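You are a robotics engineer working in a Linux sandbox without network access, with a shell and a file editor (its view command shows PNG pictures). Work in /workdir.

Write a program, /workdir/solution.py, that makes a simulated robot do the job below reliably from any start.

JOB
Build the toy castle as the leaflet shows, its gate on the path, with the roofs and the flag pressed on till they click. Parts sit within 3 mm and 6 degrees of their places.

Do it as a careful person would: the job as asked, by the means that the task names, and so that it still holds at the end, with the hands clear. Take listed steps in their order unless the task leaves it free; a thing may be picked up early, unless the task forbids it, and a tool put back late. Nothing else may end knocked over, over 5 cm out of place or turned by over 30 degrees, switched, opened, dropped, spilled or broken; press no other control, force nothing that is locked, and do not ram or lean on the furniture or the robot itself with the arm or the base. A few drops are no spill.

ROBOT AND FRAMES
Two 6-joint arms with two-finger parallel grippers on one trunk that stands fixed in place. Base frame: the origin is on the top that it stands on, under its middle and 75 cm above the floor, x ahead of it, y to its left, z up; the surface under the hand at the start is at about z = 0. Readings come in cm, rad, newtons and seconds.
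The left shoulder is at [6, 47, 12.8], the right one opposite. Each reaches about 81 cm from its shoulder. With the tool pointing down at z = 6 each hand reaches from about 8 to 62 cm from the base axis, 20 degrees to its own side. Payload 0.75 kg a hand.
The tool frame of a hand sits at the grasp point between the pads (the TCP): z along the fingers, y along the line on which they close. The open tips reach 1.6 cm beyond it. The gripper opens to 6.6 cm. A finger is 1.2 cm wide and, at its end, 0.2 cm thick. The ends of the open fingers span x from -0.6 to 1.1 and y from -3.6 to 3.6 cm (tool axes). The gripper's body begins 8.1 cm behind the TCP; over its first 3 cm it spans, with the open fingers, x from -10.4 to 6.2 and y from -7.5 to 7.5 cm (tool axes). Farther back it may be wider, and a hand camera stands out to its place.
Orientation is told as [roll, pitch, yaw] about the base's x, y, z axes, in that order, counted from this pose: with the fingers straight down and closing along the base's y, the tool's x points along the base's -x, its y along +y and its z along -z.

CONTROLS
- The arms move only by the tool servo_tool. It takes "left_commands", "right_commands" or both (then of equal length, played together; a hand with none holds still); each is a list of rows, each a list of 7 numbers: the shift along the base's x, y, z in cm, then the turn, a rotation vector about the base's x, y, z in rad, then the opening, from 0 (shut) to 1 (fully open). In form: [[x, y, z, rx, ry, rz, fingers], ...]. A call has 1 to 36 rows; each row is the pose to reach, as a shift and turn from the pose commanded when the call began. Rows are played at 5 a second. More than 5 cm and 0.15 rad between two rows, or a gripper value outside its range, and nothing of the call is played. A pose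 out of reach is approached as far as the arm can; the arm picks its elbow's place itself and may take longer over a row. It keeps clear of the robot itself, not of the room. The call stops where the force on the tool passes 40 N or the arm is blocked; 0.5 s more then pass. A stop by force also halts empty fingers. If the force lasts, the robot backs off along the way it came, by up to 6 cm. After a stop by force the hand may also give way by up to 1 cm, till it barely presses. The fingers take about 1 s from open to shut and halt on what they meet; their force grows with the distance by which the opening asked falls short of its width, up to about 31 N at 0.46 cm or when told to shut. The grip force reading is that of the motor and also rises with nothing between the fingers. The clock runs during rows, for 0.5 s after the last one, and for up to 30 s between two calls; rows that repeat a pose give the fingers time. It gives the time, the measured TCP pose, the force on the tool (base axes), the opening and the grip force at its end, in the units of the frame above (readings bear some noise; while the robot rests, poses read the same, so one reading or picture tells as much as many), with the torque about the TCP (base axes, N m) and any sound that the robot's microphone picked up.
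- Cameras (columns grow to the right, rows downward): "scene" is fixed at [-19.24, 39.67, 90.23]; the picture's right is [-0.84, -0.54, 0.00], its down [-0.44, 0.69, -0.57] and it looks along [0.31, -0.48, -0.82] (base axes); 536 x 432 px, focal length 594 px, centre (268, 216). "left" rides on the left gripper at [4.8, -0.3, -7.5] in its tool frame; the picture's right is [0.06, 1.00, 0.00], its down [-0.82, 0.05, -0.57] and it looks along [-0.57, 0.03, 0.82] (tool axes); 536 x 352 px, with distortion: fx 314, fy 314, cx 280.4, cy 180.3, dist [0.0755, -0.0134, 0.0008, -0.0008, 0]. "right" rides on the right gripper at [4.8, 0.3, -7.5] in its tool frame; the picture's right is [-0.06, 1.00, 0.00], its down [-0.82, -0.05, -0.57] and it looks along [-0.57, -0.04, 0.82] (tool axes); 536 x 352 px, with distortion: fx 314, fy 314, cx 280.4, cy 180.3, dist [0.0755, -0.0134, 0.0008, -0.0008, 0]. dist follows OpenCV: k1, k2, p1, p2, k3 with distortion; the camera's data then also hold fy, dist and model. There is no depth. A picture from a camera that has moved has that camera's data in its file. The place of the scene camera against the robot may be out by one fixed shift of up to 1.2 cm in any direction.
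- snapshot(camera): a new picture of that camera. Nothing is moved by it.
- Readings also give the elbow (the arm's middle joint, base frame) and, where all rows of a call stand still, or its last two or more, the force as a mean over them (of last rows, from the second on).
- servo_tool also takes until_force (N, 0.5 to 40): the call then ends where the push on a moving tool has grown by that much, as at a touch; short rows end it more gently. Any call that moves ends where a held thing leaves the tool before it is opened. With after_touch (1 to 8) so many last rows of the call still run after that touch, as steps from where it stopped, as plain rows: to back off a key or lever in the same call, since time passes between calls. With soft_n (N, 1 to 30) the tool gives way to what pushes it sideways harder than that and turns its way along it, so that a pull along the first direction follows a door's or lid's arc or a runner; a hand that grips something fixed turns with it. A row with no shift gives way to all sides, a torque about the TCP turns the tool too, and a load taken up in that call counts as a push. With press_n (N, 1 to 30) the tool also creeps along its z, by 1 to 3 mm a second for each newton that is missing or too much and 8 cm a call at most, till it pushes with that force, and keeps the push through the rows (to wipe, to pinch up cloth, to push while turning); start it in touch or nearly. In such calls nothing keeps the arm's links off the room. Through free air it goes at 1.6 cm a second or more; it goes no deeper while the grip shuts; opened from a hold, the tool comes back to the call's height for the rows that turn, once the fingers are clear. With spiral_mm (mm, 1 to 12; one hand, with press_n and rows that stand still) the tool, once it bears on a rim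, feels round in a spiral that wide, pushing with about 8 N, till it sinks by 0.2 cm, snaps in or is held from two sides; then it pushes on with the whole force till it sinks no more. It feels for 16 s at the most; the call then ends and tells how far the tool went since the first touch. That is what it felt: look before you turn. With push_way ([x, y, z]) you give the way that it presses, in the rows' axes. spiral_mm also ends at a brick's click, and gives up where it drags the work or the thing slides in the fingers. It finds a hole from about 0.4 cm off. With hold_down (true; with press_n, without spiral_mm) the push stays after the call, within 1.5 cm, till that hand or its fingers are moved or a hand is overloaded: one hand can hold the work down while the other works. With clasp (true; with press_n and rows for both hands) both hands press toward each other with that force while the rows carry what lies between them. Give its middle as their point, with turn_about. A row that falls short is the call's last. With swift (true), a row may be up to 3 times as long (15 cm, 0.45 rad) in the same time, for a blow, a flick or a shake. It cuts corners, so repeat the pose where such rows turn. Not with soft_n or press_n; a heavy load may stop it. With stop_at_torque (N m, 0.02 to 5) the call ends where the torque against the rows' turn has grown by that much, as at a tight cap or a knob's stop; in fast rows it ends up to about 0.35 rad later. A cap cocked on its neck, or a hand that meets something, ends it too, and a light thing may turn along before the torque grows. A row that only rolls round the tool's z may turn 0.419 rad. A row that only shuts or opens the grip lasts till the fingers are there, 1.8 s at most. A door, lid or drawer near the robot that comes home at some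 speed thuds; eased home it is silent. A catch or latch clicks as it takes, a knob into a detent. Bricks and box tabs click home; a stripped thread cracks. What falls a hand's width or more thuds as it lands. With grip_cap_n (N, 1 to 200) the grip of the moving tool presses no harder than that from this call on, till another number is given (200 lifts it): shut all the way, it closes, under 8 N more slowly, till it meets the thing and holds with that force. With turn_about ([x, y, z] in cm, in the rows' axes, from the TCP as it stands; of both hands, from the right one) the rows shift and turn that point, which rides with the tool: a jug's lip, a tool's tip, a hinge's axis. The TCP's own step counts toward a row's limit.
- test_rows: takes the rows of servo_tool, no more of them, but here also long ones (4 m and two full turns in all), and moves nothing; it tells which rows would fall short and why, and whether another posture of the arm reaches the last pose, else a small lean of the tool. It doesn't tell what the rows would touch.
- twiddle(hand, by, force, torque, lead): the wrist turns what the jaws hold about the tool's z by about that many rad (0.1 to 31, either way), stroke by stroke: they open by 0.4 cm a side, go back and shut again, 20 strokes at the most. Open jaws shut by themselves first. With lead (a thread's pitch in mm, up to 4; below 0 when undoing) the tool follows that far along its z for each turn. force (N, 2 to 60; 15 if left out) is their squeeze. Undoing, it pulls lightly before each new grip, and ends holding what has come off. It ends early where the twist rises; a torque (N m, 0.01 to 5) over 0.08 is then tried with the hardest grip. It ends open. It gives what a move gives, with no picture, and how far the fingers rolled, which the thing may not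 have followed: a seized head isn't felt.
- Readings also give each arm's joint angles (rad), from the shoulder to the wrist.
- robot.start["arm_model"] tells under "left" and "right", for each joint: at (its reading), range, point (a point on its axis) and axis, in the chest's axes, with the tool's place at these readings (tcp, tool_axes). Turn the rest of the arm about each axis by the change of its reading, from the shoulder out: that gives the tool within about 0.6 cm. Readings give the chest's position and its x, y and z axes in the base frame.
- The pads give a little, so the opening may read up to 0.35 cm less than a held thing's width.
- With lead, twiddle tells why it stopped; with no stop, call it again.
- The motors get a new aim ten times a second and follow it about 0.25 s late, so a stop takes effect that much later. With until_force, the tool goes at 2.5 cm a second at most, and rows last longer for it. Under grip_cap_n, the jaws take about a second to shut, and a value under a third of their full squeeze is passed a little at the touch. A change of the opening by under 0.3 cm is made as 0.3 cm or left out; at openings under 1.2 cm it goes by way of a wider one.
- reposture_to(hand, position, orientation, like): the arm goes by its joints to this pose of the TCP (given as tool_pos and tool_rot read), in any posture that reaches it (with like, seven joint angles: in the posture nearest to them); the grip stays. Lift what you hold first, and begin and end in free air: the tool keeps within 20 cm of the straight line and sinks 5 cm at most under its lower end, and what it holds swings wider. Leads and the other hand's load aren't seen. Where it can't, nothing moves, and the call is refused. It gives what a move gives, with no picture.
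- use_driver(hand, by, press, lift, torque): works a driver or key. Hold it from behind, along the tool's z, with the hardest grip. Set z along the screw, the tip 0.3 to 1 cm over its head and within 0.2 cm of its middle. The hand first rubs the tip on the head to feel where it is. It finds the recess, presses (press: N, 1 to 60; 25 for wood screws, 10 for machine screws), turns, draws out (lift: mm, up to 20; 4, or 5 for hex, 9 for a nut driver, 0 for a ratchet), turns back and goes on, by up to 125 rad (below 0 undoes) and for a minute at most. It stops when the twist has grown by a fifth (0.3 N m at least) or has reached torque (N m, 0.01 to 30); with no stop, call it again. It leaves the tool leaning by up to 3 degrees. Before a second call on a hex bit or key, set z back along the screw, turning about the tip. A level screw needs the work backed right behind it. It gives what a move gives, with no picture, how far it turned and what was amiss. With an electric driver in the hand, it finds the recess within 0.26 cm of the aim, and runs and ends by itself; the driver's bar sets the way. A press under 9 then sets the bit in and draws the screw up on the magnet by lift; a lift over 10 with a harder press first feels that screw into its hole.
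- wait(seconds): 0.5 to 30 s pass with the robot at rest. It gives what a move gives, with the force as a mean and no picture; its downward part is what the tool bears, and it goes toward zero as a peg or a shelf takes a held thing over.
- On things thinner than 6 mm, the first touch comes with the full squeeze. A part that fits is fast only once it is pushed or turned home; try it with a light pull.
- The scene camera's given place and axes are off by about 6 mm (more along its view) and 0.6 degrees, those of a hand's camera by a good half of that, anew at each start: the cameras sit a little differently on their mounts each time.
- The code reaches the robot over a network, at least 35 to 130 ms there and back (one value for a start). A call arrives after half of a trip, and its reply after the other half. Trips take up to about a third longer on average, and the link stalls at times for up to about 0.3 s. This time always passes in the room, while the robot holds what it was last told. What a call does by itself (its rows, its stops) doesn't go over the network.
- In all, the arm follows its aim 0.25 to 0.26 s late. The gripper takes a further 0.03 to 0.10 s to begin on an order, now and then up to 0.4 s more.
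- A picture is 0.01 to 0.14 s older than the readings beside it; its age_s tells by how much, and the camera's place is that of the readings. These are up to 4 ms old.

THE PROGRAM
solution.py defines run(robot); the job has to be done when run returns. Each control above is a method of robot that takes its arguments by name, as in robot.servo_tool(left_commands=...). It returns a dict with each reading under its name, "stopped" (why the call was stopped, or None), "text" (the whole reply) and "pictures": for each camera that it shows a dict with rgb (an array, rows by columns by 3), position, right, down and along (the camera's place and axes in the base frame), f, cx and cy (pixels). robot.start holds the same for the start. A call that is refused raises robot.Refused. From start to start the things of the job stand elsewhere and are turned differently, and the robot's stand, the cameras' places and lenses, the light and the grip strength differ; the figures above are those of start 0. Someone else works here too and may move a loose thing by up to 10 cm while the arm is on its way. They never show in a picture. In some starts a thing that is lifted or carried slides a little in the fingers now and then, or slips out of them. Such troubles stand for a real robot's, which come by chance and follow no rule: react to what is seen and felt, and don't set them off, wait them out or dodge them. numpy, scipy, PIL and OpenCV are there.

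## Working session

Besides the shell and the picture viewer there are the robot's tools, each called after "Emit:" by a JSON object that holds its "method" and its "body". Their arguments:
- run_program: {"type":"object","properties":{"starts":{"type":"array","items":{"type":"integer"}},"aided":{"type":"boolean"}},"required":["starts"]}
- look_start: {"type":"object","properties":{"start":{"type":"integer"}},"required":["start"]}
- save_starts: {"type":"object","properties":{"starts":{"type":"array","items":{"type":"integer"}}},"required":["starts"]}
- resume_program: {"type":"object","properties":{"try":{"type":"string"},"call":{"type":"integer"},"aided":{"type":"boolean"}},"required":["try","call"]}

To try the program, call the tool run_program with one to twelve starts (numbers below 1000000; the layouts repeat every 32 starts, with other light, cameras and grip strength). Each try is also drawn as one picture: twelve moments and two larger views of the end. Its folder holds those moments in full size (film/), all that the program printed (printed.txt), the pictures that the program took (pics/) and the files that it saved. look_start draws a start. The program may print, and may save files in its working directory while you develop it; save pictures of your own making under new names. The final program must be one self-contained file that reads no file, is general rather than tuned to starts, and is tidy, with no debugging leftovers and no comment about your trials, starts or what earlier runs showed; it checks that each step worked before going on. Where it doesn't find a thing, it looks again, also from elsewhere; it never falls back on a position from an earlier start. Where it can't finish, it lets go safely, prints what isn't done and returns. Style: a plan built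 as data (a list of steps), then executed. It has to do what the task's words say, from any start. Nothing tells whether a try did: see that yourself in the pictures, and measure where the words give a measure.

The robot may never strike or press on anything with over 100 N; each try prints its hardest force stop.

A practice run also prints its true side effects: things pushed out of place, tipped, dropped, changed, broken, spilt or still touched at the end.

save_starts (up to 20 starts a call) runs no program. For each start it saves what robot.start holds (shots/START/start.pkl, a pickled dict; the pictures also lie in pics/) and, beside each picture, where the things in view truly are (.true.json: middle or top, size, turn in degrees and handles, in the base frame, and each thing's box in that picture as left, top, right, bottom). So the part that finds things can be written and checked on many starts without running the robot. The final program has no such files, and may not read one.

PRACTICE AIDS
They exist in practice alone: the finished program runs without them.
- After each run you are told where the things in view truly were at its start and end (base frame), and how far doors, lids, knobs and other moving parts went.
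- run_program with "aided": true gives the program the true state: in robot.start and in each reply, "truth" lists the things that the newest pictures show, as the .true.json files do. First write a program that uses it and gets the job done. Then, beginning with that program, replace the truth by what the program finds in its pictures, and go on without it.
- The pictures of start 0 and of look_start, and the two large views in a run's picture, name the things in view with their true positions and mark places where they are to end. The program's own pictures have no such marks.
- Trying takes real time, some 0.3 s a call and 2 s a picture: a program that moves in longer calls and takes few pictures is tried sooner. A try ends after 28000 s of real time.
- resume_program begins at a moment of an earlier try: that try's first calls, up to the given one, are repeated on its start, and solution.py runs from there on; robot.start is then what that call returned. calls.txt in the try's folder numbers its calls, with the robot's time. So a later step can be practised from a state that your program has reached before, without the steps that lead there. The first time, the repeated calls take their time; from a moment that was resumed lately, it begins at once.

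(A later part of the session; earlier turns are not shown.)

```bash
cd /workdir && cat src/50_view* src/55_calib*
```

```text
# ---------------------------------------------------------------- pictures

def camera_pose(picture):
    return squared(frame(picture["position"], picture["right"], picture["down"], picture["along"]))


def trust(shift, turn, T=np.eye(4)):
    """The weight of a pose that is known to these spreads, told in a frame in which it stands at T."""
    weights = 1 / np.r_[np.broadcast_to(shift, 3), np.broadcast_to(turn, 3)] ** 2
    return adjoint(T).T @ np.diag(weights) @ adjoint(T)


class Thing(Node):
    def __init__(self, kind, local, parent=None):
        super().__init__(local, parent)
        self.kind, self.shape = kind, kind.shape


class Lens:
    """A camera's picture geometry, once the picture is freed of distortion."""

    def __init__(self, picture):
        self.f, self.centre = picture["f"], np.array([picture["cx"], picture["cy"]]) - 0.5
        self.size = np.array(picture["rgb"].shape[1::-1])
        given, plain = (np.array([[self.f, 0, self.centre[0]], [0, fy, self.centre[1]], [0, 0, 1]])
                        for fy in (picture.get("fy", self.f), self.f))
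        self.maps = cv2.initUndistortRectifyMap(given, np.array(picture.get("dist", np.zeros(5))), None, plain,
                                                tuple(self.size), cv2.CV_32FC1)
        self.filled = cv2.remap(np.ones(self.size[::-1], np.uint8), *self.maps, cv2.INTER_NEAREST)

    def project(self, points):
        """Pixels of points that are told in the camera's frame."""
        return points[..., :2] / np.maximum(points[..., 2:], 0.3) * self.f + self.centre

    def indices(self, pixels):
        return tuple(np.clip(pixels[..., k] + 0.5, 0, self.size[k] - 1).astype(np.intp) for k in (0, 1))

    def pick(self, image, pixels):
        u, v = self.indices(pixels)
        return image[v, u]

    def silhouette(self, solids):
        """A mask of these solids, whose poses are told in the camera's frame."""
        mask = np.zeros(self.size[::-1], np.uint8)
        for corners in (apply(T, piece) for solid, T in solids for piece in solid.pieces):
            if corners[:, 2].max() > 0.6:
                corners = clipped(corners, -Z, -0.5) if corners[:, 2].min() < 0.5 else corners
                cv2.fillConvexPoly(mask, cv2.convexHull(np.round(self.project(corners)).astype(np.int32)), 1)
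        return mask

    def past_fingers(self, eye, width):
        """A mask of the pixels that the hand's own fingers leave free."""
        fingers = self.silhouette([(solid, inv(eye) @ T) for solid, T in gripper(width)[:2]])
        return cv2.erode(self.filled & ~fingers, np.ones((9, 9), np.uint8), borderValue=0)


class Sight:
    """What a hand's camera has in view from one pose of the hand."""

    def __init__(self, arm, hand, valid, screens):
        self.arm, self.hand, self.valid, self.screens = arm, hand, valid, screens
        self.lens, self.camera = arm.lens, Node(arm.eye, hand)

    def shows(self, pixels):
        return self.lens.pick(self.valid, pixels) > 0

    def pixels(self, points):
        return self.lens.project(apply(inv(self.camera.pose), points))

    def rays(self, pixels):
        flat = (np.asarray(pixels, float) - self.lens.centre) / self.lens.f
        return unit(np.concatenate([flat, np.ones_like(flat[..., :1])], axis=-1)) @ self.camera.pose[:3, :3].T

    def unhidden(self, points, screens):
        """Tells for points in the room whether the camera sees them past these solids."""
        camera = self.camera.pose
        seen = apply(inv(camera), points)
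        free = (seen[:, 2] > 1) & self.shows(self.lens.project(seen))
        for solid, T in self.screens + screens:
            back = inv(T)
            free[free] = ~solid.hides(apply(back, camera[:3, 3]), apply(back, points[free]), 0.0)
        return free

    def coverage(self, points, screens, reach):
        """For points on the table, how well a part standing there would be seen, from 0 to 1."""
        plain = np.mean([self.unhidden(points + step, screens) for step in (2.5 * X, 2.5 * Y, 6 * Z, -1.8 * (X + Y))], axis=0)
        return plain ** 3 * np.minimum(reach / np.linalg.norm(points - self.camera.pose[:3, 3], axis=1), 1) ** 4

    def visible(self, shape, T, screens=(), pitch=4.0):
        """Which edge points of a shape at this pose are to be seen, about so many pixels apart."""
        eye = apply(inv(T), self.camera.pose[:3, 3])
        toward = unit(eye - shape.points)
        one, other = (toward * shape.one).sum(1), (toward * shape.other).sum(1)
        keep = (np.maximum(one, other) > 0) & (~shape.rounded | (one * other < 0))
        keep &= np.abs((toward * shape.ways).sum(1)) < 0.98
        apart = shape.spacing * self.lens.f / np.linalg.norm(eye - shape.solid.middle)
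        keep &= np.arange(len(keep)) % max(1, int(pitch / apart + 0.5)) == 0
        keep[keep] = self.unhidden(apply(T, shape.points[keep]), list(screens))
        keep[keep] = ~shape.solid.hides(eye, shape.points[keep])
        return np.flatnonzero(keep)

    def edges(self, shape, T, which):
        """The points in the camera's frame, their pixels, the edges' outward normals in the picture,
        and which of them are outline."""
        T = inv(self.camera.pose) @ T
        points = apply(T, shape.points[which])
        ways, one, other = (vectors[which] @ T[:3, :3].T for vectors in (shape.ways, shape.one, shape.other))
        out = cross(points, ways)
        out *= np.where((out * (one + other)).sum(1, keepdims=True) < 0, -1, 1)
        outline = (points * one).sum(1) * (points * other).sum(1) < 0
        return points, self.lens.project(points), unit(out[:, :2]), outline

    def slopes(self, thing, points, normals, nodes):
        """How far a thing's edges move across themselves in the picture when these nodes move."""
        depth = points[:, 2:]
        slope = np.hstack([normals, -(normals * points[:, :2]).sum(1, keepdims=True) / depth]) * self.lens.f / depth
        rows = np.zeros((len(points), len(nodes), 6))
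        for sign, end in ((1, thing), (-1, self.camera)):
            for node in end.lineage():
                if node in nodes:
                    T = inv(node.pose) @ self.camera.pose
                    push = sign * slope @ T[:3, :3].T
                    rows[:, nodes.index(node)] += np.hstack([push, cross(apply(T, points), push)])
        return rows.reshape(len(points), -1)


class View(Sight):
    """A picture of a hand's camera."""

    def __init__(self, picture, arm, screens):
        super().__init__(arm, arm.hand, arm.lens.past_fingers(arm.eye, arm.width), screens)
        self.q, self.tints = arm.q, {}
        self.rgb = cv2.remap(picture["rgb"], *self.lens.maps, cv2.INTER_CUBIC, borderMode=cv2.BORDER_REPLICATE)

    def renew(self):
        """Takes up the arm's latest calibration."""
        self.hand.local, self.camera.local = self.arm.tool(self.q), self.arm.eye

    @cached_property
    def smooth(self):
        return cv2.GaussianBlur(self.rgb.astype(np.float32), (0, 0), 0.6)

    @cached_property
    def grain(self):
        return max(1.5, float(np.median(np.linalg.norm(self.smooth[::4, 2::4] - self.smooth[::4, :-2:4], axis=2))))

    @cached_property
    def bits(self):
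        return colour_bits(self.rgb, self.arm.white)

    def tinted(self, *colours):
        """A mask of the pixels that may have one of these colours."""
        return (self.bits & sum(1 << list(COLOURS).index(colour) for colour in colours) > 0).astype(np.uint8)

    def away_from(self, colour):
        """For each pixel, how many pixels off the nearest one of this colour is."""
        if colour not in self.tints:
            self.tints[colour] = np.minimum(cv2.distanceTransform(1 - self.tinted(colour), cv2.DIST_L2, 3), 255).astype(np.uint8)
        return self.tints[colour]

    def nearest_edge(self, pixels, normals, outline, colour, blur):
        """How far along each normal the likeliest edge of a thing of this colour lies, and its weight."""
        reach = int(2.5 * blur + 3)
        steps = np.arange(-reach, reach + 1.0)
        across = pixels[:, None] + steps[:, None] * normals[:, None]
        profile = 0
        for aside in (-1.5, 0, 1.5):
            at = (across + aside * (normals[:, None, ::-1] * (1, -1))).astype(np.float32)
            profile = profile + cv2.remap(self.smooth, at, None, cv2.INTER_LINEAR, borderMode=cv2.BORDER_REPLICATE) / 3
        slope = np.linalg.norm(profile[:, 2:] - profile[:, :-2], axis=2)
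        before, peak, after = slope[:, :-2], slope[:, 1:-1], slope[:, 2:]
        off = steps[2:-2] + np.clip(0.5 * (before - after) / np.minimum(before - 2 * peak + after, -1e-6), -0.5, 0.5)
        peak = peak * (peak >= before) * (peak > after) * (peak > 1.7 * self.grain) * self.shows(across[:, 2:-2])
        away = self.lens.pick(self.away_from(colour), across)
        inner, outer = away[:, :-4], away[:, 4:]
        own = np.array([1.0, 0.6, 0.15, 0.03])[np.minimum(np.where(outline[:, None], inner, np.minimum(inner, outer)), 3)]
        merit = np.minimum(peak, 40) ** 0.5 * own * (1 - 0.5 * (outer == 0) * outline[:, None])
        best = (merit * np.exp(-0.3 * (off / blur) ** 2)).argmax(axis=1)[:, None]
        off, peak, own = (np.take_along_axis(values, best, 1)[:, 0] for values in (off, peak, own))
        return off, np.minimum(peak / 24, 1) * own

    def agreement(self, thing, things):
        """In how many cells of the picture the thing's edges are found, and in how many they should be."""
        which = self.visible(thing.shape, thing.pose, solids_of(things, thing), 1.0)
        if len(which) == 0:
            return np.zeros(2)
        _, pixels, normals, outline = self.edges(thing.shape, thing.pose, which)
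        off, strength = self.nearest_edge(pixels, normals, outline, thing.shape.colour, 0.8)
        cells, crowd = np.unique(np.round(pixels / 3) @ (1, 1000), return_inverse=True, return_counts=True)[1:]
        return np.array([(np.minimum(4 * strength, 1) * (np.abs(off) < 1.3) / crowd[cells]).sum(), len(crowd)])

    def covered(self, solids):
        """A mask of the pixels in which these solids of the room lie."""
        back = inv(self.camera.pose)
        return self.lens.silhouette([(solid, back @ T) for solid, T in solids])

    def open_toward(self, point, things):
        """A mask of the pixels in which none of these things can hide what is about this point."""
        eye = self.camera.pose[:3, 3]
        nearer = [thing for thing in things if thing.shape.hides and np.linalg.norm(
            apply(thing.pose, thing.shape.solid.middle) - eye) < np.linalg.norm(point - eye) + 1]
        return self.valid & ~self.covered(self.screens + [(thing.shape.bulk, thing.pose) for thing in nearer])

    def scan(self, shape, T, shifts, free, slack):
        """For a shape shifted from this pose by each of these shifts: how many points of its body have its
        colour and how many are in free pixels; then the same for points just outside that lack it."""
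        there, moves = inv(self.camera.pose) @ T, (shifts @ self.camera.pose[:3, :3])[:, None]
        pixel = np.linalg.norm(apply(there, shape.solid.middle)) / self.lens.f
        halo = shape.halo(inv(there)[:3, 3], 1.2 * slack + 2 * pixel)
        body, halo = (self.lens.indices(self.lens.project(apply(there, points) + moves))[::-1]
                      for points in (shape.body, halo))
        away = self.away_from(shape.colour)
        near = np.clip(1 - away[body] / (1 + 2 * slack / pixel), 0, 1)
        return np.array([near * free[body], free[body]]).sum(2), np.array([(away[halo] > 0) * free[halo], free[halo]]).sum(2)


def lattice(reach, step):
    """Level shifts within a circle."""
    line = np.arange(-int(reach / step), int(reach / step) + 1) * step
    shifts = np.array([(x, y, 0) for x in line for y in line])
    return shifts[np.linalg.norm(shifts, axis=1) <= reach]


def solids_of(things, but=None):
    return [(thing.shape.solid, thing.pose) for thing in things if thing is not but]


def turned_about(T, point, turn):
    """The pose turned by this rotation vector about a point of the room."""
    return shifted(pose(turn=turn) @ shifted(T, -point), point)


def seek(views, shape, poses, shifts, things, slack):
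    """Each of these poses with the shift at which the shape covers its colour best, and how well; the best first."""
    point = apply(poses[0], shape.solid.middle)
    masks, found = [view.open_toward(point, things) for view in views], []
    for T in poses:
        counts = np.sum([view.scan(shape, T, shifts, free, slack) for view, free in zip(views, masks)], axis=0)
        scores = np.prod([good / (seen + 0.05 * seen.max() + 2) for good, seen in counts], axis=0)
        found.append((scores.max(), shifted(T, shifts[scores.argmax()])))
    return sorted(found, key=lambda entry: -entry[0])


def motion(thing, point, nodes):
    """How a point of the room that rides on the thing moves when these nodes move."""
    rows = np.zeros((3, len(nodes), 6))
    for node in thing.lineage():
        if node in nodes:
            rows[:, nodes.index(node)] = adjoint(shifted(node.pose, -point))[:3]
    return rows.reshape(3, -1)


def fit(pairs, loose, things=(), blurs=(3, 2, 1.4, 1, 0.7)):
    """Moves the loose nodes, each held by its weight, until each pair's thing lies on the edges of its view.

    Gives the weight with which the nodes are then known.
    """
    nodes = list(loose)
    began = [inv(node.local) for node in nodes]
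    prior = block_diag(*loose.values())
    for stage, blur in enumerate(blurs):
        if stage % 2 == 0:
            seen = [view.visible(thing.shape, thing.pose, solids_of(things, thing)) for view, thing in pairs]
        for _ in range(2):
            weight = prior.copy()
            pull = -prior @ np.concatenate([twist(T @ node.local) for T, node in zip(began, nodes)])
            for (view, thing), which in zip(pairs, seen):
                if len(which) < 4:
                    continue
                points, pixels, normals, outline = view.edges(thing.shape, thing.pose, which)
                off, strength = view.nearest_edge(pixels, normals, outline, thing.shape.colour, blur)
                rows = view.slopes(thing, points, normals, nodes)
                share = strength / (1 + (off / blur) ** 2) ** 2 / (2 * blur ** 2)
                weight += rows.T @ (rows * share[:, None])
                pull += rows.T @ (share * off)
            for node, step in zip(nodes, np.linalg.solve(weight, pull).reshape(-1, 6)):
                node.local = node.local @ untwist(step)
    return weight


# ---------------------------------------------------------------- calibration

JOINT_SPREAD, EYE_SPREAD = [0.04] * 6, [0.3, 0.3, 0.5] + [0.006] * 3
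STANCE = trust(0.025, 0.002)


@dataclass
class Sighting:
    """Where a camera saw the base, and how well."""
    arm: object
    q: np.ndarray
    seen: np.ndarray
    weight: np.ndarray


def calibrate(arms, base, sightings):
    """Finds the joints' zeros, the cameras' mounts and the base's pose that agree best with the sightings."""
    spread = np.array([5.0, 5.0, 0.3] + (JOINT_SPREAD + EYE_SPREAD) * len(arms))
    first = placed(*base.local[:2, 3], 0, yaw_of(base.local))
    scales = []
    for s in sightings:
        carry = adjoint(inv(s.arm.eye @ s.seen))
        scales.append(np.linalg.inv(np.linalg.cholesky(np.linalg.inv(s.weight) + carry @ np.linalg.inv(STANCE) @ carry.T)))

    def misfits(x):
        values = x * spread
        base.local = first @ placed(values[0], values[1], 0, values[2])
        for arm, own in zip(arms, values[3:].reshape(len(arms), -1)):
            arm.offsets, arm.eye = own[:6], arm.mount @ untwist(own[6:])
        back = inv(base.local)
        return np.array([scale @ twist(back @ s.arm.tool(s.q) @ s.arm.eye @ s.seen) for s, scale in zip(sightings, scales)])

    def residuals(x):
        off = misfits(x)
        return np.r_[(off / (1 + (off ** 2).sum(1, keepdims=True) / 40) ** 0.4).ravel(), x]

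    now = np.r_[0, 0, 0, np.ravel([np.r_[a.offsets, twist(inv(a.mount) @ a.eye)] for a in arms])]
    off = misfits(least_squares(residuals, now / spread, method="lm", max_nfev=12 * len(spread)).x)
    for arm in arms:
        arm.stand(arm.q)
    return np.linalg.norm(off, axis=1)
```

```bash
cd /workdir && cat src/60_room* src/65_parts* src/70_plan* src/75_choice*
```

```text
# ---------------------------------------------------------------- moving about the room

TABLE = Solid([box(-80, 120, -120, 120, -50, 0)])
POLE = Solid([np.vstack([ring(5.5, 0, 12), ring(5.5, 100, 12) - (15, 0, 0)])])
MARGIN = 2.0
LEVERS = np.array([45.0, 45.0, 35.0, 20.0, 22.0, 9.0])
GAZE = np.array([-0.42, 0.0, 0.907])


def backed(tools, by):
    return tools @ pose((0, 0, -by))


def tilted(yaw, lean=0.0, toward=0.0):
    """The tool pointing down, turned by yaw, its wrist then leant toward that bearing."""
    return pose(turn=lean * np.array([-np.sin(toward), np.cos(toward), 0])) @ placed(yaw=yaw) @ spin("y", PI)


class Room:
    """The arms and the things, and ways between them."""

    def __init__(self, robot):
        self.robot = robot
        self.arms = [Arm(robot, side) for side in ("left", "right")]
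        self.things, self.unseen = [], []
        self.random = np.random.default_rng(0)
        self.bound(59.0, -57.0, 54.0)

    def bound(self, far, right, left):
        """Sets the table's edges. Walls stand at the far and the right one, and another table at the left."""
        self.edges = (far, right, left)
        self.walls = [(Solid([corners]), np.eye(4)) for corners in (
            box(far, 200, -200, 200, -50, 200), box(-200, 200, -200, right, -50, 200), box(-200, 200, left + 16, 200, -50, 200))]

    def floor(self, step):
        """A grid of points over the table."""
        far, right, left = self.edges
        return np.stack(np.broadcast_arrays(np.arange(far - 80, far, step)[:, None], np.arange(right, left, step), 0.0), axis=-1)

    def usable_floor(self, points):
        """Tells for points of the table whether a part may lie there and be reached."""
        far, right, left = self.edges
        x, y = points[..., 0], points[..., 1]
        shoulder = np.min([np.linalg.norm(points[..., :2] - arm.chain.root[:2, 3], axis=-1) for arm in self.arms], axis=0)
        return ((11.5 < shoulder) & (shoulder < 66) & (np.hypot(x, y) > 6) & (max(far - 78, -8) < x) & (x < far - 2)
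                & (right + 2 < y) & (y < left - 1.5))

    def all_of(self, kind):
        return [thing for thing in self.things if thing.kind is kind]

    def other(self, arm):
        return self.arms[arm is self.arms[0]]

    def obstacles(self, arm, but=(), alone=False):
        """What this arm must not touch; alone, the other arm is taken to have made way."""
        things = [t for t in self.things if t is not arm.held and t not in but]
        others = self.other(arm).solids()
        return ([(TABLE, np.eye(4)), (POLE, np.eye(4))] + arm.solids()[:1] + others[:1 if alone else None]
                + [(t.shape.bulk, t.pose) for t in things] + self.walls + self.unseen)

    def clear(self, arm, q, obstacles, enough=MARGIN, widths=None):
        """How far the arm is from the obstacles at each of these joint angles.

        It is taken as it is now, with what it holds, or else bare with its fingers at these widths.
        """
        _, _, wrists, _, tools = arm.chain.links(q + arm.offsets)
        movers = hand_clouds(tools, arm.width if widths is None else widths) + [(FOREARM_CLOUD, wrists)]
        if arm.held and widths is None:
            movers.append((arm.held.shape.cloud, tools @ arm.held.local))
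        return clearance(movers, obstacles, enough)

    def usable(self, arm, poses, obstacles, margin=MARGIN):
        """The joint angles for these poses of the tool, and which of them are in reach and free."""
        q = arm.joints(poses)
        good = arm.chain.room(q) > 0.03
        if good.any():
            good[good] = self.clear(arm, q[good], obstacles, margin) >= margin
        return q, good

    def route(self, arm, goal):
        """Joint angles that lead freely to the goal, or None."""
        obstacles = self.obstacles(arm)
        ends = np.array([arm.q, goal])
        tips = arm.tool(ends)[:, :3, 3]
        at_ends = self.clear(arm, ends, obstacles) - 0.15
        least_room = min(0.0, arm.chain.room(ends).min() - 0.01)

        def free(a, b):
            q = np.linspace(a, b, 2 + int(np.abs(a - b) @ LEVERS / 2.5))
            if arm.chain.room(q).min() < least_room:
                return False
            away = np.linalg.norm(arm.tool(q)[:, None, :3, 3] - tips, axis=2)
            need = np.minimum(MARGIN, (at_ends + 0.2 * away).min(axis=1))
            return (self.clear(arm, q, obstacles) >= need).all()

        if free(*ends):
            return [goal]
        raised = [end + up * np.array([0, -1, fold, 0, 0.5, 0]) for end in ends
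                  for up, fold in ((0.12, 0), (0.3, 0.3), (0.55, 0.5), (0.8, 0.9))]
        mixed = ends[0] + self.random.uniform(-0.1, 1.1, (60, 6)) * (ends[1] - ends[0])
        mixed += self.random.normal((0, -0.4, 0.15, 0, 0, 0), (0.15, 0.3, 0.3, 0.2, 0.3, 0.3), (60, 6))
        drawn = arm.joints(np.array([shifted(backed(T, back), up * Z) for T in arm.tool(ends)
                                     for back, up in ((0, 4), (0, 9), (4, 0), (9, 0))]))
        stops = np.vstack([raised, drawn, mixed])
        stops[:, 4] = np.clip(stops[:, 4], 0.3, 2.0)
        stops = stops[arm.chain.room(stops) > 0]
        stops = np.vstack([ends, stops[self.clear(arm, stops, obstacles) >= MARGIN]])
        lengths = np.linalg.norm((stops[:, None] - stops) * LEVERS, axis=2) + 3
        lengths[0, 1] = lengths[1, 0] = np.inf
        checked = set()
        for _ in range(300):
            distance, before = dijkstra(lengths, indices=0, return_predecessors=True)
            if not np.isfinite(distance[1]):
                break
            way = [1]
            while way[0] != 0:
                way.insert(0, before[way[0]])
            for i, j in zip(way, way[1:]):
                if (i, j) not in checked and not free(stops[i], stops[j]):
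                    lengths[i, j] = lengths[j, i] = np.inf
                    break
                checked.add((i, j))
            else:
                return list(stops[way[1:]])
        return None

    def travel(self, arm, goal):
        """Takes the arm to these joint angles; the other arm makes way if it has to."""
        other = self.other(arm)
        if arm.chain.room(goal) < -0.04:
            raise Trouble(f"a pose is out of the {arm.side} arm's reach")
        path = self.route(arm, goal) if self.clear(arm, goal[None], other.solids())[0] >= MARGIN else None
        if path is None:
            if not other.held:
                self.park(other)
            path = self.route(arm, goal)
        if path is None:
            raise Trouble(f"no free way for the {arm.side} arm")
        if not arm.follow(path):
            raise Trouble(f"the {arm.side} arm was stopped on its way: {arm.reply['stopped']}")

    def park(self, arm):
        """Folds the arm up at its own side."""
        goal = np.array([0.15 * arm.chain.inward, -0.55, 1.75, 0, 1.6, 0])
        if np.abs(arm.q - goal).max() > 0.1:
            path = self.route(arm, goal)
            if path is None or not arm.follow(path):
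                raise Trouble(f"the {arm.side} arm cannot make way")

    def look(self, arm):
        return arm.look(self.other(arm).solids() + [(POLE, np.eye(4))])

    def gazes(self, arm, points, near, far, most_lean, count):
        """Poses of the tool, drawn by lot, from which the camera has one of these points in plain view."""
        poses = []
        for point in self.random.choice(np.reshape(points, (-1, 3)), count):
            yaw, lean, toward, distance = self.random.uniform((-PI, 0, -PI, near), (PI, most_lean, PI, far))
            T = tilted(yaw, lean, toward)
            poses.append(shifted(T, point - apply(T, arm.eye[:3, 3] + distance * GAZE)))
        return np.array(poses)

    def best_gazes(self, arm, poses, things, loose, wanted, count=40):
        """Joint angles for some of these poses; first those from which a look at the things leaves the least doubt.

        loose holds the weights with which nodes are known so far; the rows of wanted tell how
        what is to be measured changes when they move.
        """
        q, good = self.usable(arm, poses, self.obstacles(arm), MARGIN + 0.7)
        valid, screens = arm.lens.past_fingers(arm.eye, arm.width), self.other(arm).solids()
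        ranked = []
        for k in np.flatnonzero(good)[:count]:
            sight = Sight(arm, Node(poses[k]), valid, screens)
            weight = block_diag(*loose.values(), trust(0.15, 0.006))
            for thing in things:
                which = sight.visible(thing.shape, thing.pose, solids_of(self.things, thing))
                points, _, normals, _ = sight.edges(thing.shape, thing.pose, which)
                rows = sight.slopes(thing, points, normals, [*loose, sight.hand]) if len(which) else weight[:0]
                weight = weight + rows.T @ rows / 2
            doubt = np.sqrt(np.trace(wanted @ np.linalg.inv(weight)[:-6, :-6] @ wanted.T)) * (1 + np.abs(q[k] - arm.q).max() / 12)
            ranked.append((doubt, k))
        return [q[k] for _, k in sorted(ranked)]

    def widest_gaze(self, points, wishes, near, far, arms=None):
        """The arm and the joint angles from which the most is seen of these points, or None."""
        best = (0.0, None)
        for arm in arms or self.arms:
            poses = self.gazes(arm, self.random.choice(points, 100, p=wishes / wishes.sum()), near, far, 0.7, 500)
            q, good = self.usable(arm, poses, self.obstacles(arm, alone=True), MARGIN + 0.5)
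            valid = arm.lens.past_fingers(arm.eye, arm.width)
            screens = [(t.shape.bulk, t.pose) for t in self.things] + [(POLE, np.eye(4))]
            for k in np.flatnonzero(good & (np.abs(q[:, 3]) < 1.3))[:40] if not arm.held else ():
                sight = Sight(arm, Node(poses[k]), valid, arm.solids(q[k])[:2] + self.other(arm).solids()[:1])
                gain = wishes @ sight.coverage(points, screens, 1.2 * far) / (1 + np.abs(q[k] - arm.q).max() / 15)
                best = max(best, (gain, (arm, q[k])), key=lambda entry: entry[0])
        return best[1]

    def telling_postures(self, arm, point, near, far, count):
        """Postures that look at a point in ways that tell the most about the arm's errors, in a short order."""
        poses = self.gazes(arm, point, near, far, 0.75, 500)
        q, good = self.usable(arm, poses, self.obstacles(arm, alone=True), 3.5)
        q = q[good & (poses[:, 2, :3] @ GAZE < -0.7) & (np.abs(q[:, 3]) < 1.2)]
        effects = [np.hstack([arm.chain.jacobian(one), adjoint(arm.eye)]) for one in q]
        gains = np.array([effect.T @ STANCE @ effect for effect in effects])
        known, chosen = np.diag(1 / np.square(JOINT_SPREAD + EYE_SPREAD)), []
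        for _ in range(min(count, len(q))):
            best = int(np.argmax(np.linalg.slogdet(known + gains)[1]))
            known, gains[best] = known + gains[best], 0
            chosen.append(q[best])
        order = [arm.q]
        while chosen:
            order.append(chosen.pop(int(np.argmin([np.abs(one - order[-1]).max() for one in chosen]))))
        return order[1:]


# ---------------------------------------------------------------- kinds of parts and their grips

TIP = 1.6


@dataclass
class Pinch:
    """Two opposite spots of a part; depths tell how far the fingertips may reach past them."""
    point: tuple
    axis: np.ndarray
    width: float
    cost: float = 0.0
    depths: tuple = (0.8,)


class Grips:
    """The poses of the tool, in a part's frame, in which the fingers hold it."""

    def __init__(self, shape, pinches):
        rows = []
        for pinch in pinches:
            down = -Z if abs(pinch.axis[2]) < 0.9 else Y
            for angle, flip, depth in itertools.product(np.arange(0, 360, 15) * DEG, (-1, 1), pinch.depths):
                y, z = flip * pinch.axis, pose(turn=angle * pinch.axis)[:3, :3] @ down
                tool = frame(pinch.point, cross(y, z), y, z) @ pose((-PAD[0], 0, depth - TIP))
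                rows.append((tool, pinch.width, pinch.cost + pinch.depths[0] - depth, PAD + (TIP - depth) * Z))
        tools, widths, costs, spots = map(np.array, zip(*rows))
        free = np.all([clearance(hand_clouds(backed(tools, by), widths + more), [(shape.bulk, np.eye(4))], 0.1) > 0.03
                       for by, more in ((0, 0.7), (0.8, 1.4), (1.8, 1.4), (3.0, 1.4))], axis=0)
        self.tools, self.widths, self.costs, self.spots = tools[free], widths[free], costs[free], spots[free]
        self.spans = np.minimum(self.widths + 1.7, WIDEST)


def turns(count):
    return [placed(yaw=2 * PI * k / count) for k in range(count)]


class Kind:
    """A kind of thing.

    It is the same in each of its twin turns about z, and looks nearly the same in alike turns, or
    when turned over. It can rest with each of downs pointing down.
    """

    def __init__(self, name, shape, twins=1, alike=1, over=False, downs=(-Z,), pinches=()):
        self.name, self.shape, self.downs, self.pinches = name, shape, downs, pinches
        self.twins = turns(twins)
        flip = turned_about(np.eye(4), shape.solid.high[2] / 2 * Z, PI * X)
        self.alike = [T @ F for F in [np.eye(4), flip][:1 + over] for T in turns(alike)]

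    @cached_property
    def grips(self):
        return Grips(self.shape, self.pinches)

    @cached_property
    def rests(self):
        """For each way of resting, the poses that look different, with the middle over the origin."""
        rests = []
        for down in self.downs:
            T = pose(turn=unit(cross(down, -Z) + 1e-9 * X) * np.arccos(-unit(down)[2]))
            T = shifted(T, -np.r_[apply(T, self.shape.solid.middle)[:2], apply(T, self.shape.solid.corners)[:, 2].min()])
            count = sum(abs((T @ A @ B @ inv(T))[2, 2] - 1) < 1e-6 for A in self.alike for B in self.twins)
            rests.append([turn @ T for turn in turns(30)[:30 // count]])
        return rests


def tower_kind(name, height, windows):
    return Kind(name, tower_shape(height, windows), alike=6, over=True, downs=(-Z, Y), pinches=[
        Pinch((0, 0, z), axis, 4.4, cost + 0.3 * (abs(axis[1]) < 0.9))
        for axis in ring(1, 0, 6, PI / 6)[:3] for z, cost in ((height - 1.6, 0.0), (2.2, 1.0))])


def roof_kind(name, shape):
    return Kind(name, shape, twins=6, downs=(-Z, unit((0, 4.0, 2.5))), pinches=[
        Pinch((0, 0, 0.5), axis, 5.2, 0.0, (0.3, 0.1)) for axis in ring(1, 0, 6, PI / 6)[:3]])


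BASE, BOARD = Kind("base", base_shape(), alike=3), Kind("board", board_shape(), alike=2)
LEAFLET = Kind("leaflet", leaflet_shape())
TALL_TOWER, SHORT_TOWER = tower_kind("tall tower", 10.4, [4.3, 7.35]), tower_kind("short tower", 7.8, [4.3])
WALL = Kind("wall", wall_shape(), twins=2, over=True, downs=(Y, -Z), pinches=[
    *(Pinch((x, 0, 3.7), Y, 0.6, 0.15 * abs(x)) for x in (-3.8, -1.7, 0, 1.7, 3.8)),
    *(Pinch((x, 0, 2.65), Z, 5.3, 0.5, (0.8, 0.15)) for x in (-3.4, 0, 3.4))])
GATE = Kind("gate", gate_shape(), twins=2, downs=(-Z, Y, Z), pinches=[
    *(Pinch((x, 0, 4.8), Y, 1.6, 0.15 * abs(x)) for x in (-1.7, 0, 1.7)),
    *(Pinch((x, 0, 3.5), Y, 0.6, 1.0, (0.5,)) for x in (-4.0, 4.0)),
    *(Pinch((x, 0, 2.9), Z, 5.8, 0.5, (0.6,)) for x in (-1.9, 1.9))])
PORTCULLIS = Kind("portcullis", portcullis_shape(), twins=2, over=True, downs=(Y,), pinches=[
    *(Pinch((0, 0, z), Y, 0.3, cost, (0.6,)) for z, cost in ((6.6, 0.0), (3.6, 1.0))),
    *(Pinch((0, 0, z), X, 3.4, 1.0, (0.6, 0.05)) for z in (6.6, 2.5))])
DARK_ROOF = roof_kind("dark roof", roof_shape("dark", top=4.9, crown=0.09))
RED_ROOF = roof_kind("red roof", roof_shape("red", top=4.2, crown=0.56, pin=0.21))
FLAG = Kind("flag", flag_shape(), downs=((0.08, 1, 0.05), (0.08, -1, 0.05), -Z), pinches=[
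    *(Pinch((0, 0, 0.6), axis, 1.3, 0.2, (0.5, 0.3)) for axis in (X, Y)),
    *(Pinch((0, 0, 2.2), axis, 0.48, 0.0, (0.5, 0.25)) for axis in (X, Y)),
    Pinch((0, 0, 4.4), Y, 0.48, 1.0, (0.5,))])
SLOTS = {WALL: [placed(-3.9, y, 0.9) for y in (-5.0, 0.0, 5.0)], PORTCULLIS: [placed(6.5, 4.0, 0.9)]}


# ---------------------------------------------------------------- the leaflet's steps

@dataclass
class Step:
    """One part to be set in.

    Steps under one number of the leaflet may be taken in any order.
    place is its pose on the base. Each guide names an earlier part that takes it in, the spot of
    the new part that enters there, and how far over its place the new part then is.
    """
    number: int
    name: str
    kind: Kind
    place: np.ndarray
    guides: list
    clicks: bool = False
    slides: bool = False


def socket(bearing, height=0.5):
    """A pose over a socket of the base, facing its middle."""
    return placed(yaw=bearing * DEG) @ placed(13 / np.sqrt(3), 0, height, PI)


def side(bearing, height=1.33):
    """A pose between two sockets, its x running anticlockwise."""
    return placed(yaw=bearing * DEG) @ placed(6.5 / np.sqrt(3), 0, height, PI / 2)


def around(name, height):
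    return [(name, (x, 0, 0), height) for x in (-1.5, 1.5)]


def between(first, second, heights):
    return [(first, (-4.6, 0, 0), heights[0]), (second, (4.6, 0, 0), heights[1])]


PLAN = [
    Step(2, "tall tower", TALL_TOWER, socket(90), around("base", 0.83)),
    Step(2, "left tower", SHORT_TOWER, socket(210), around("base", 0.83)),
    Step(2, "right tower", SHORT_TOWER, socket(330), around("base", 0.83)),
    Step(3, "left wall", WALL, side(150), between("tall tower", "left tower", (9.57, 6.97)), slides=True),
    Step(3, "right wall", WALL, side(30), between("right tower", "tall tower", (6.97, 9.57)), slides=True),
    Step(4, "gate", GATE, side(270), between("left tower", "right tower", (6.97, 6.97)), slides=True),
    Step(5, "portcullis", PORTCULLIS, side(270), around("gate", 5.8), slides=True),
    Step(6, "left roof", DARK_ROOF, socket(210, 7.5), around("left tower", 0.8), clicks=True),
    Step(6, "right roof", DARK_ROOF, socket(330, 7.5), around("right tower", 0.8), clicks=True),
    Step(6, "red roof", RED_ROOF, socket(90, 10.1), around("tall tower", 0.8), clicks=True),
    Step(7, "flag", FLAG, socket(90, 14.3), [("red roof", (0, 0, 0), 0.7)], clicks=True),
]


# ---------------------------------------------------------------- choosing hands and grips

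SKEWS = [(0.0, np.zeros(3))] + [(cost, sign * angle * DEG * axis) for sign in (-1, 1) for cost, angle, axis in (
    (1.0, 7, X), (2.0, 14, X), (3.5, 21, X), (1.5, 15, Z), (3.0, 28, Z))]
HANDOVER_COST = 3.0
BACK = 4.5


def ease(room, arm, stages, widths, obstacles):
    """What it costs to take the bare hand through these stages of poses; infinite where it cannot go."""
    stages = np.array(stages)
    q = arm.joints(stages)
    spare = arm.chain.room(q).min(axis=0)
    good = (spare > 0.025) & (stages[0, :, 2, 2] < -0.1) & (np.ptp(q, axis=0).max(axis=1) < 1.2)
    free = np.where(good, 0.6, -1.0)
    for one in q:
        if good.any():
            free[good] = np.minimum(free[good], room.clear(arm, one[good], obstacles, 0.6, widths[good]))
            good = free > 0.03
    lean = np.arccos(np.clip(-stages[0, :, 2, 2], -1, 1))
    cramped = 4 * np.maximum(0.2 - spare, 0) + 3 * np.maximum(1.0 - q[..., 2].min(axis=0), 0)
    return np.where(good, lean ** 2 + cramped + 1.5 * (0.6 - free), np.inf)


def picks(room, arm, part):
    """For each grip, what it costs to pick the part up so, and the tool's pose in the part's frame.

    Where the hand cannot stand square to a free part it stands askew, and the part turns as it is gripped.
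    """
    grips, obstacles = part.kind.grips, room.obstacles(arm, [part], alone=True)
    costs, chosen = np.full(len(grips.tools), np.inf), grips.tools.copy()
    for extra, turn in SKEWS if part.parent is None else SKEWS[:1]:
        which = np.flatnonzero(costs > extra + grips.costs + 1)
        askew = pose(turn=turn)
        tools = grips.tools[which] @ shifted(np.tile(askew, (len(which), 1, 1)),
                                             grips.spots[which] - apply(askew, grips.spots[which]))
        there, spans = part.pose @ tools, np.minimum(grips.spans[which] + extra, WIDEST)
        cost = extra + grips.costs[which] + ease(
            room, arm, [there, backed(there, BACK / 2), backed(there, BACK), shifted(there, 3 * Z)], spans, obstacles)
        better = cost < costs[which]
        if better.any():
            better[better] = clearance(hand_clouds(tools[better], spans[better]), [(part.shape.bulk, np.eye(4))], 0.3) > 0.25
        costs[which[better]], chosen[which[better]] = cost[better], tools[better]
    return costs, chosen


def puts(room, arm, part, step, seat, tools, widths):
    """For each of these grips, what it costs to set the part in so, in which turn, and how high it is let go."""
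    obstacles = room.obstacles(arm, [part], alone=True)
    top = max(height for _, _, height in step.guides) + 1.5
    costs, ways = np.full(len(tools), np.inf), [None] * len(tools)
    for short, twin in itertools.product((0.0, 1.2, 2.5, 4.0) if step.slides else (0.0,), part.kind.twins):
        which = np.flatnonzero(costs > 1.5 * short + 1)
        there = shifted(seat @ twin, short * Z) @ tools[which]
        stages = [there, backed(there, BACK / 2), backed(there, BACK)]
        stages += [shifted(there, (top - short) * share * Z) for share in (0.3, 0.6, 1.0)]
        cost = 1.5 * short + (short > 0) + 2 * ease(room, arm, stages, np.minimum(widths[which] + 1.2, WIDEST), obstacles)
        for k in np.flatnonzero(cost < costs[which]):
            costs[which[k]], ways[which[k]] = cost[k], (twin, short)
    return costs, ways


def hands_apart(grip, width, grips, which):
    """How far a second hand at these grips stays from one that holds the part, as the one comes and the other goes."""
    tools, apart = grips.tools[which], np.zeros(len(which))
    good = tools[:, :3, 2] @ grip[:3, 2] < 0.7
    apart[good] = 1.0
    for coming, going in ((0, 0), (2, 0), (BACK, 0), (0, 2), (0, BACK)):
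        if good.any():
            giver = [(solid, backed(grip, going) @ T) for solid, T in gripper(min(width + 1.2, WIDEST))]
            giver += [(solid, grip @ T) for solid, T in gripper(width)[:2]]
            movers = hand_clouds(backed(tools[good], coming), grips.spans[which][good] - 0.5)
            apart[good] = np.minimum(apart[good], clearance(movers, giver, 1.0))
            good = apart > 0.3
    return apart


def meeting(room, giver, grip, other_grip, part):
    """A pose of the part in the air at which both hands have their grips, or None."""
    taker, count = room.other(giver), 6000
    poses = np.tile(np.eye(4), (count, 1, 1))
    poses[:, :3, :3] = Rotation.from_quat(room.random.normal(size=(count, 4))).as_matrix()
    poses[:, :3, 3] = room.random.uniform((16, -22, 12), (40, 22, 28), (count, 3))
    costs, joints = 0.03 * poses[:, 2, 3], []
    for arm, tool, back in ((giver, grip, BACK), (taker, other_grip, 2 * BACK)):
        q = arm.joints(np.array([poses @ tool, poses @ backed(tool, back)]))
        spare = np.where(np.ptp(q, axis=0).max(axis=1) < 1.0, arm.chain.room(q).min(axis=0), -1.0)
        costs += np.where(spare > 0.06, 4 * np.maximum(0.3 - spare, 0) + 0.3 * np.abs(q[0, :, 3]), np.inf)
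        joints.append(q)
    costs += 0.05 * np.maximum(16 - np.linalg.norm(poses[:, :2, 3] - room.base.pose[:2, 3], axis=1), 0)
    around_them = room.obstacles(giver, [part], alone=True)
    for k in np.argsort(costs)[:min(25, np.isfinite(costs).sum())]:
        links = giver.solids(joints[0][0, k])[:3]
        if (clearance([(part.shape.cloud, poses[k:k + 1])], around_them, 3.0)[0] >= 3.0
                and room.clear(giver, joints[0][:, k], around_them, 3.0, WIDEST).min() >= 3.0
                and room.clear(taker, joints[1][:, k], around_them + links, 3.0, WIDEST).min() >= 3.0):
            return poses[k]
    return None


def handover(room, giver, part, grip, width, wanted):
    """The cheapest way to pass the part on: its cost, the other hand's grip and where they meet.

    wanted tells what each grip of the other hand is going to cost from then on.
    """
    grips, which = part.kind.grips, np.flatnonzero(np.isfinite(wanted))
    apart = hands_apart(grip, width, grips, which)
    costs = np.where(apart > 0.3, HANDOVER_COST + wanted[which] + 2 * (1 - apart), np.inf)
    for k in np.argsort(costs)[:min(6, np.isfinite(costs).sum())]:
        T = meeting(room, giver, grip, grips.tools[which[k]], part)
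        if T is not None:
            return costs[k], which[k], T
    return np.inf, None, None


class Choice:
    """Knows for one part which grips of which hand lead to its seat, at once or by way of the other hand."""

    def __init__(self, room, part, step, seat):
        self.room, self.part, self.grips = room, part, part.kind.grips
        self.direct = {arm: self.grips.costs + puts(room, arm, part, step, seat, self.grips.tools, self.grips.widths)[0]
                       for arm in room.arms}

    @cached_property
    def roundabout(self):
        """What each grip costs if the part is passed on once more from it."""
        everyone, costs = np.arange(len(self.grips.tools)), {}
        for arm in self.room.arms:
            then = self.direct[self.room.other(arm)]
            costs[arm] = np.full(len(everyone), np.inf)
            for k in np.argsort(then)[:min(5, np.isfinite(then).sum())]:
                apart = hands_apart(self.grips.tools[k], self.grips.widths[k], self.grips, everyone)
                cost = then[k] + HANDOVER_COST + self.grips.costs + 2 * (1 - apart)
                costs[arm] = np.minimum(costs[arm], np.where(apart > 0.5, cost, np.inf))
        return costs

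    def pass_on(self, arm, grip, width, twice):
        wanted = self.roundabout if twice else self.direct
        return handover(self.room, arm, self.part, grip, width, wanted[self.room.other(arm)])

    def pick(self, shunned=()):
        """The best start: its cost, the arm, the grip's number and the tool's pose in the part's frame."""
        starts, best = [], (np.inf, None, None, None)
        for arm in self.room.arms:
            costs, tools = picks(self.room, arm, self.part)
            starts += [(costs[k] + 1.5 * shunned.count((arm, k)), arm, k, tools[k]) for k in np.flatnonzero(np.isfinite(costs))]
        starts.sort(key=lambda start: start[0])
        for cost, arm, k, tool in starts:
            best = min(best, (cost + self.direct[arm][k], arm, k, tool), key=lambda start: start[0])
        for twice in (False, True):
            for cost, arm, k, tool in starts[:8 if twice else 16]:
                if cost + (1 + twice) * (HANDOVER_COST + 0.5) < best[0]:
                    cost += self.pass_on(arm, self.grips.tools[k], self.grips.widths[k], twice)[0]
                    best = min(best, (cost, arm, k, tool), key=lambda start: start[0])
        return best
```

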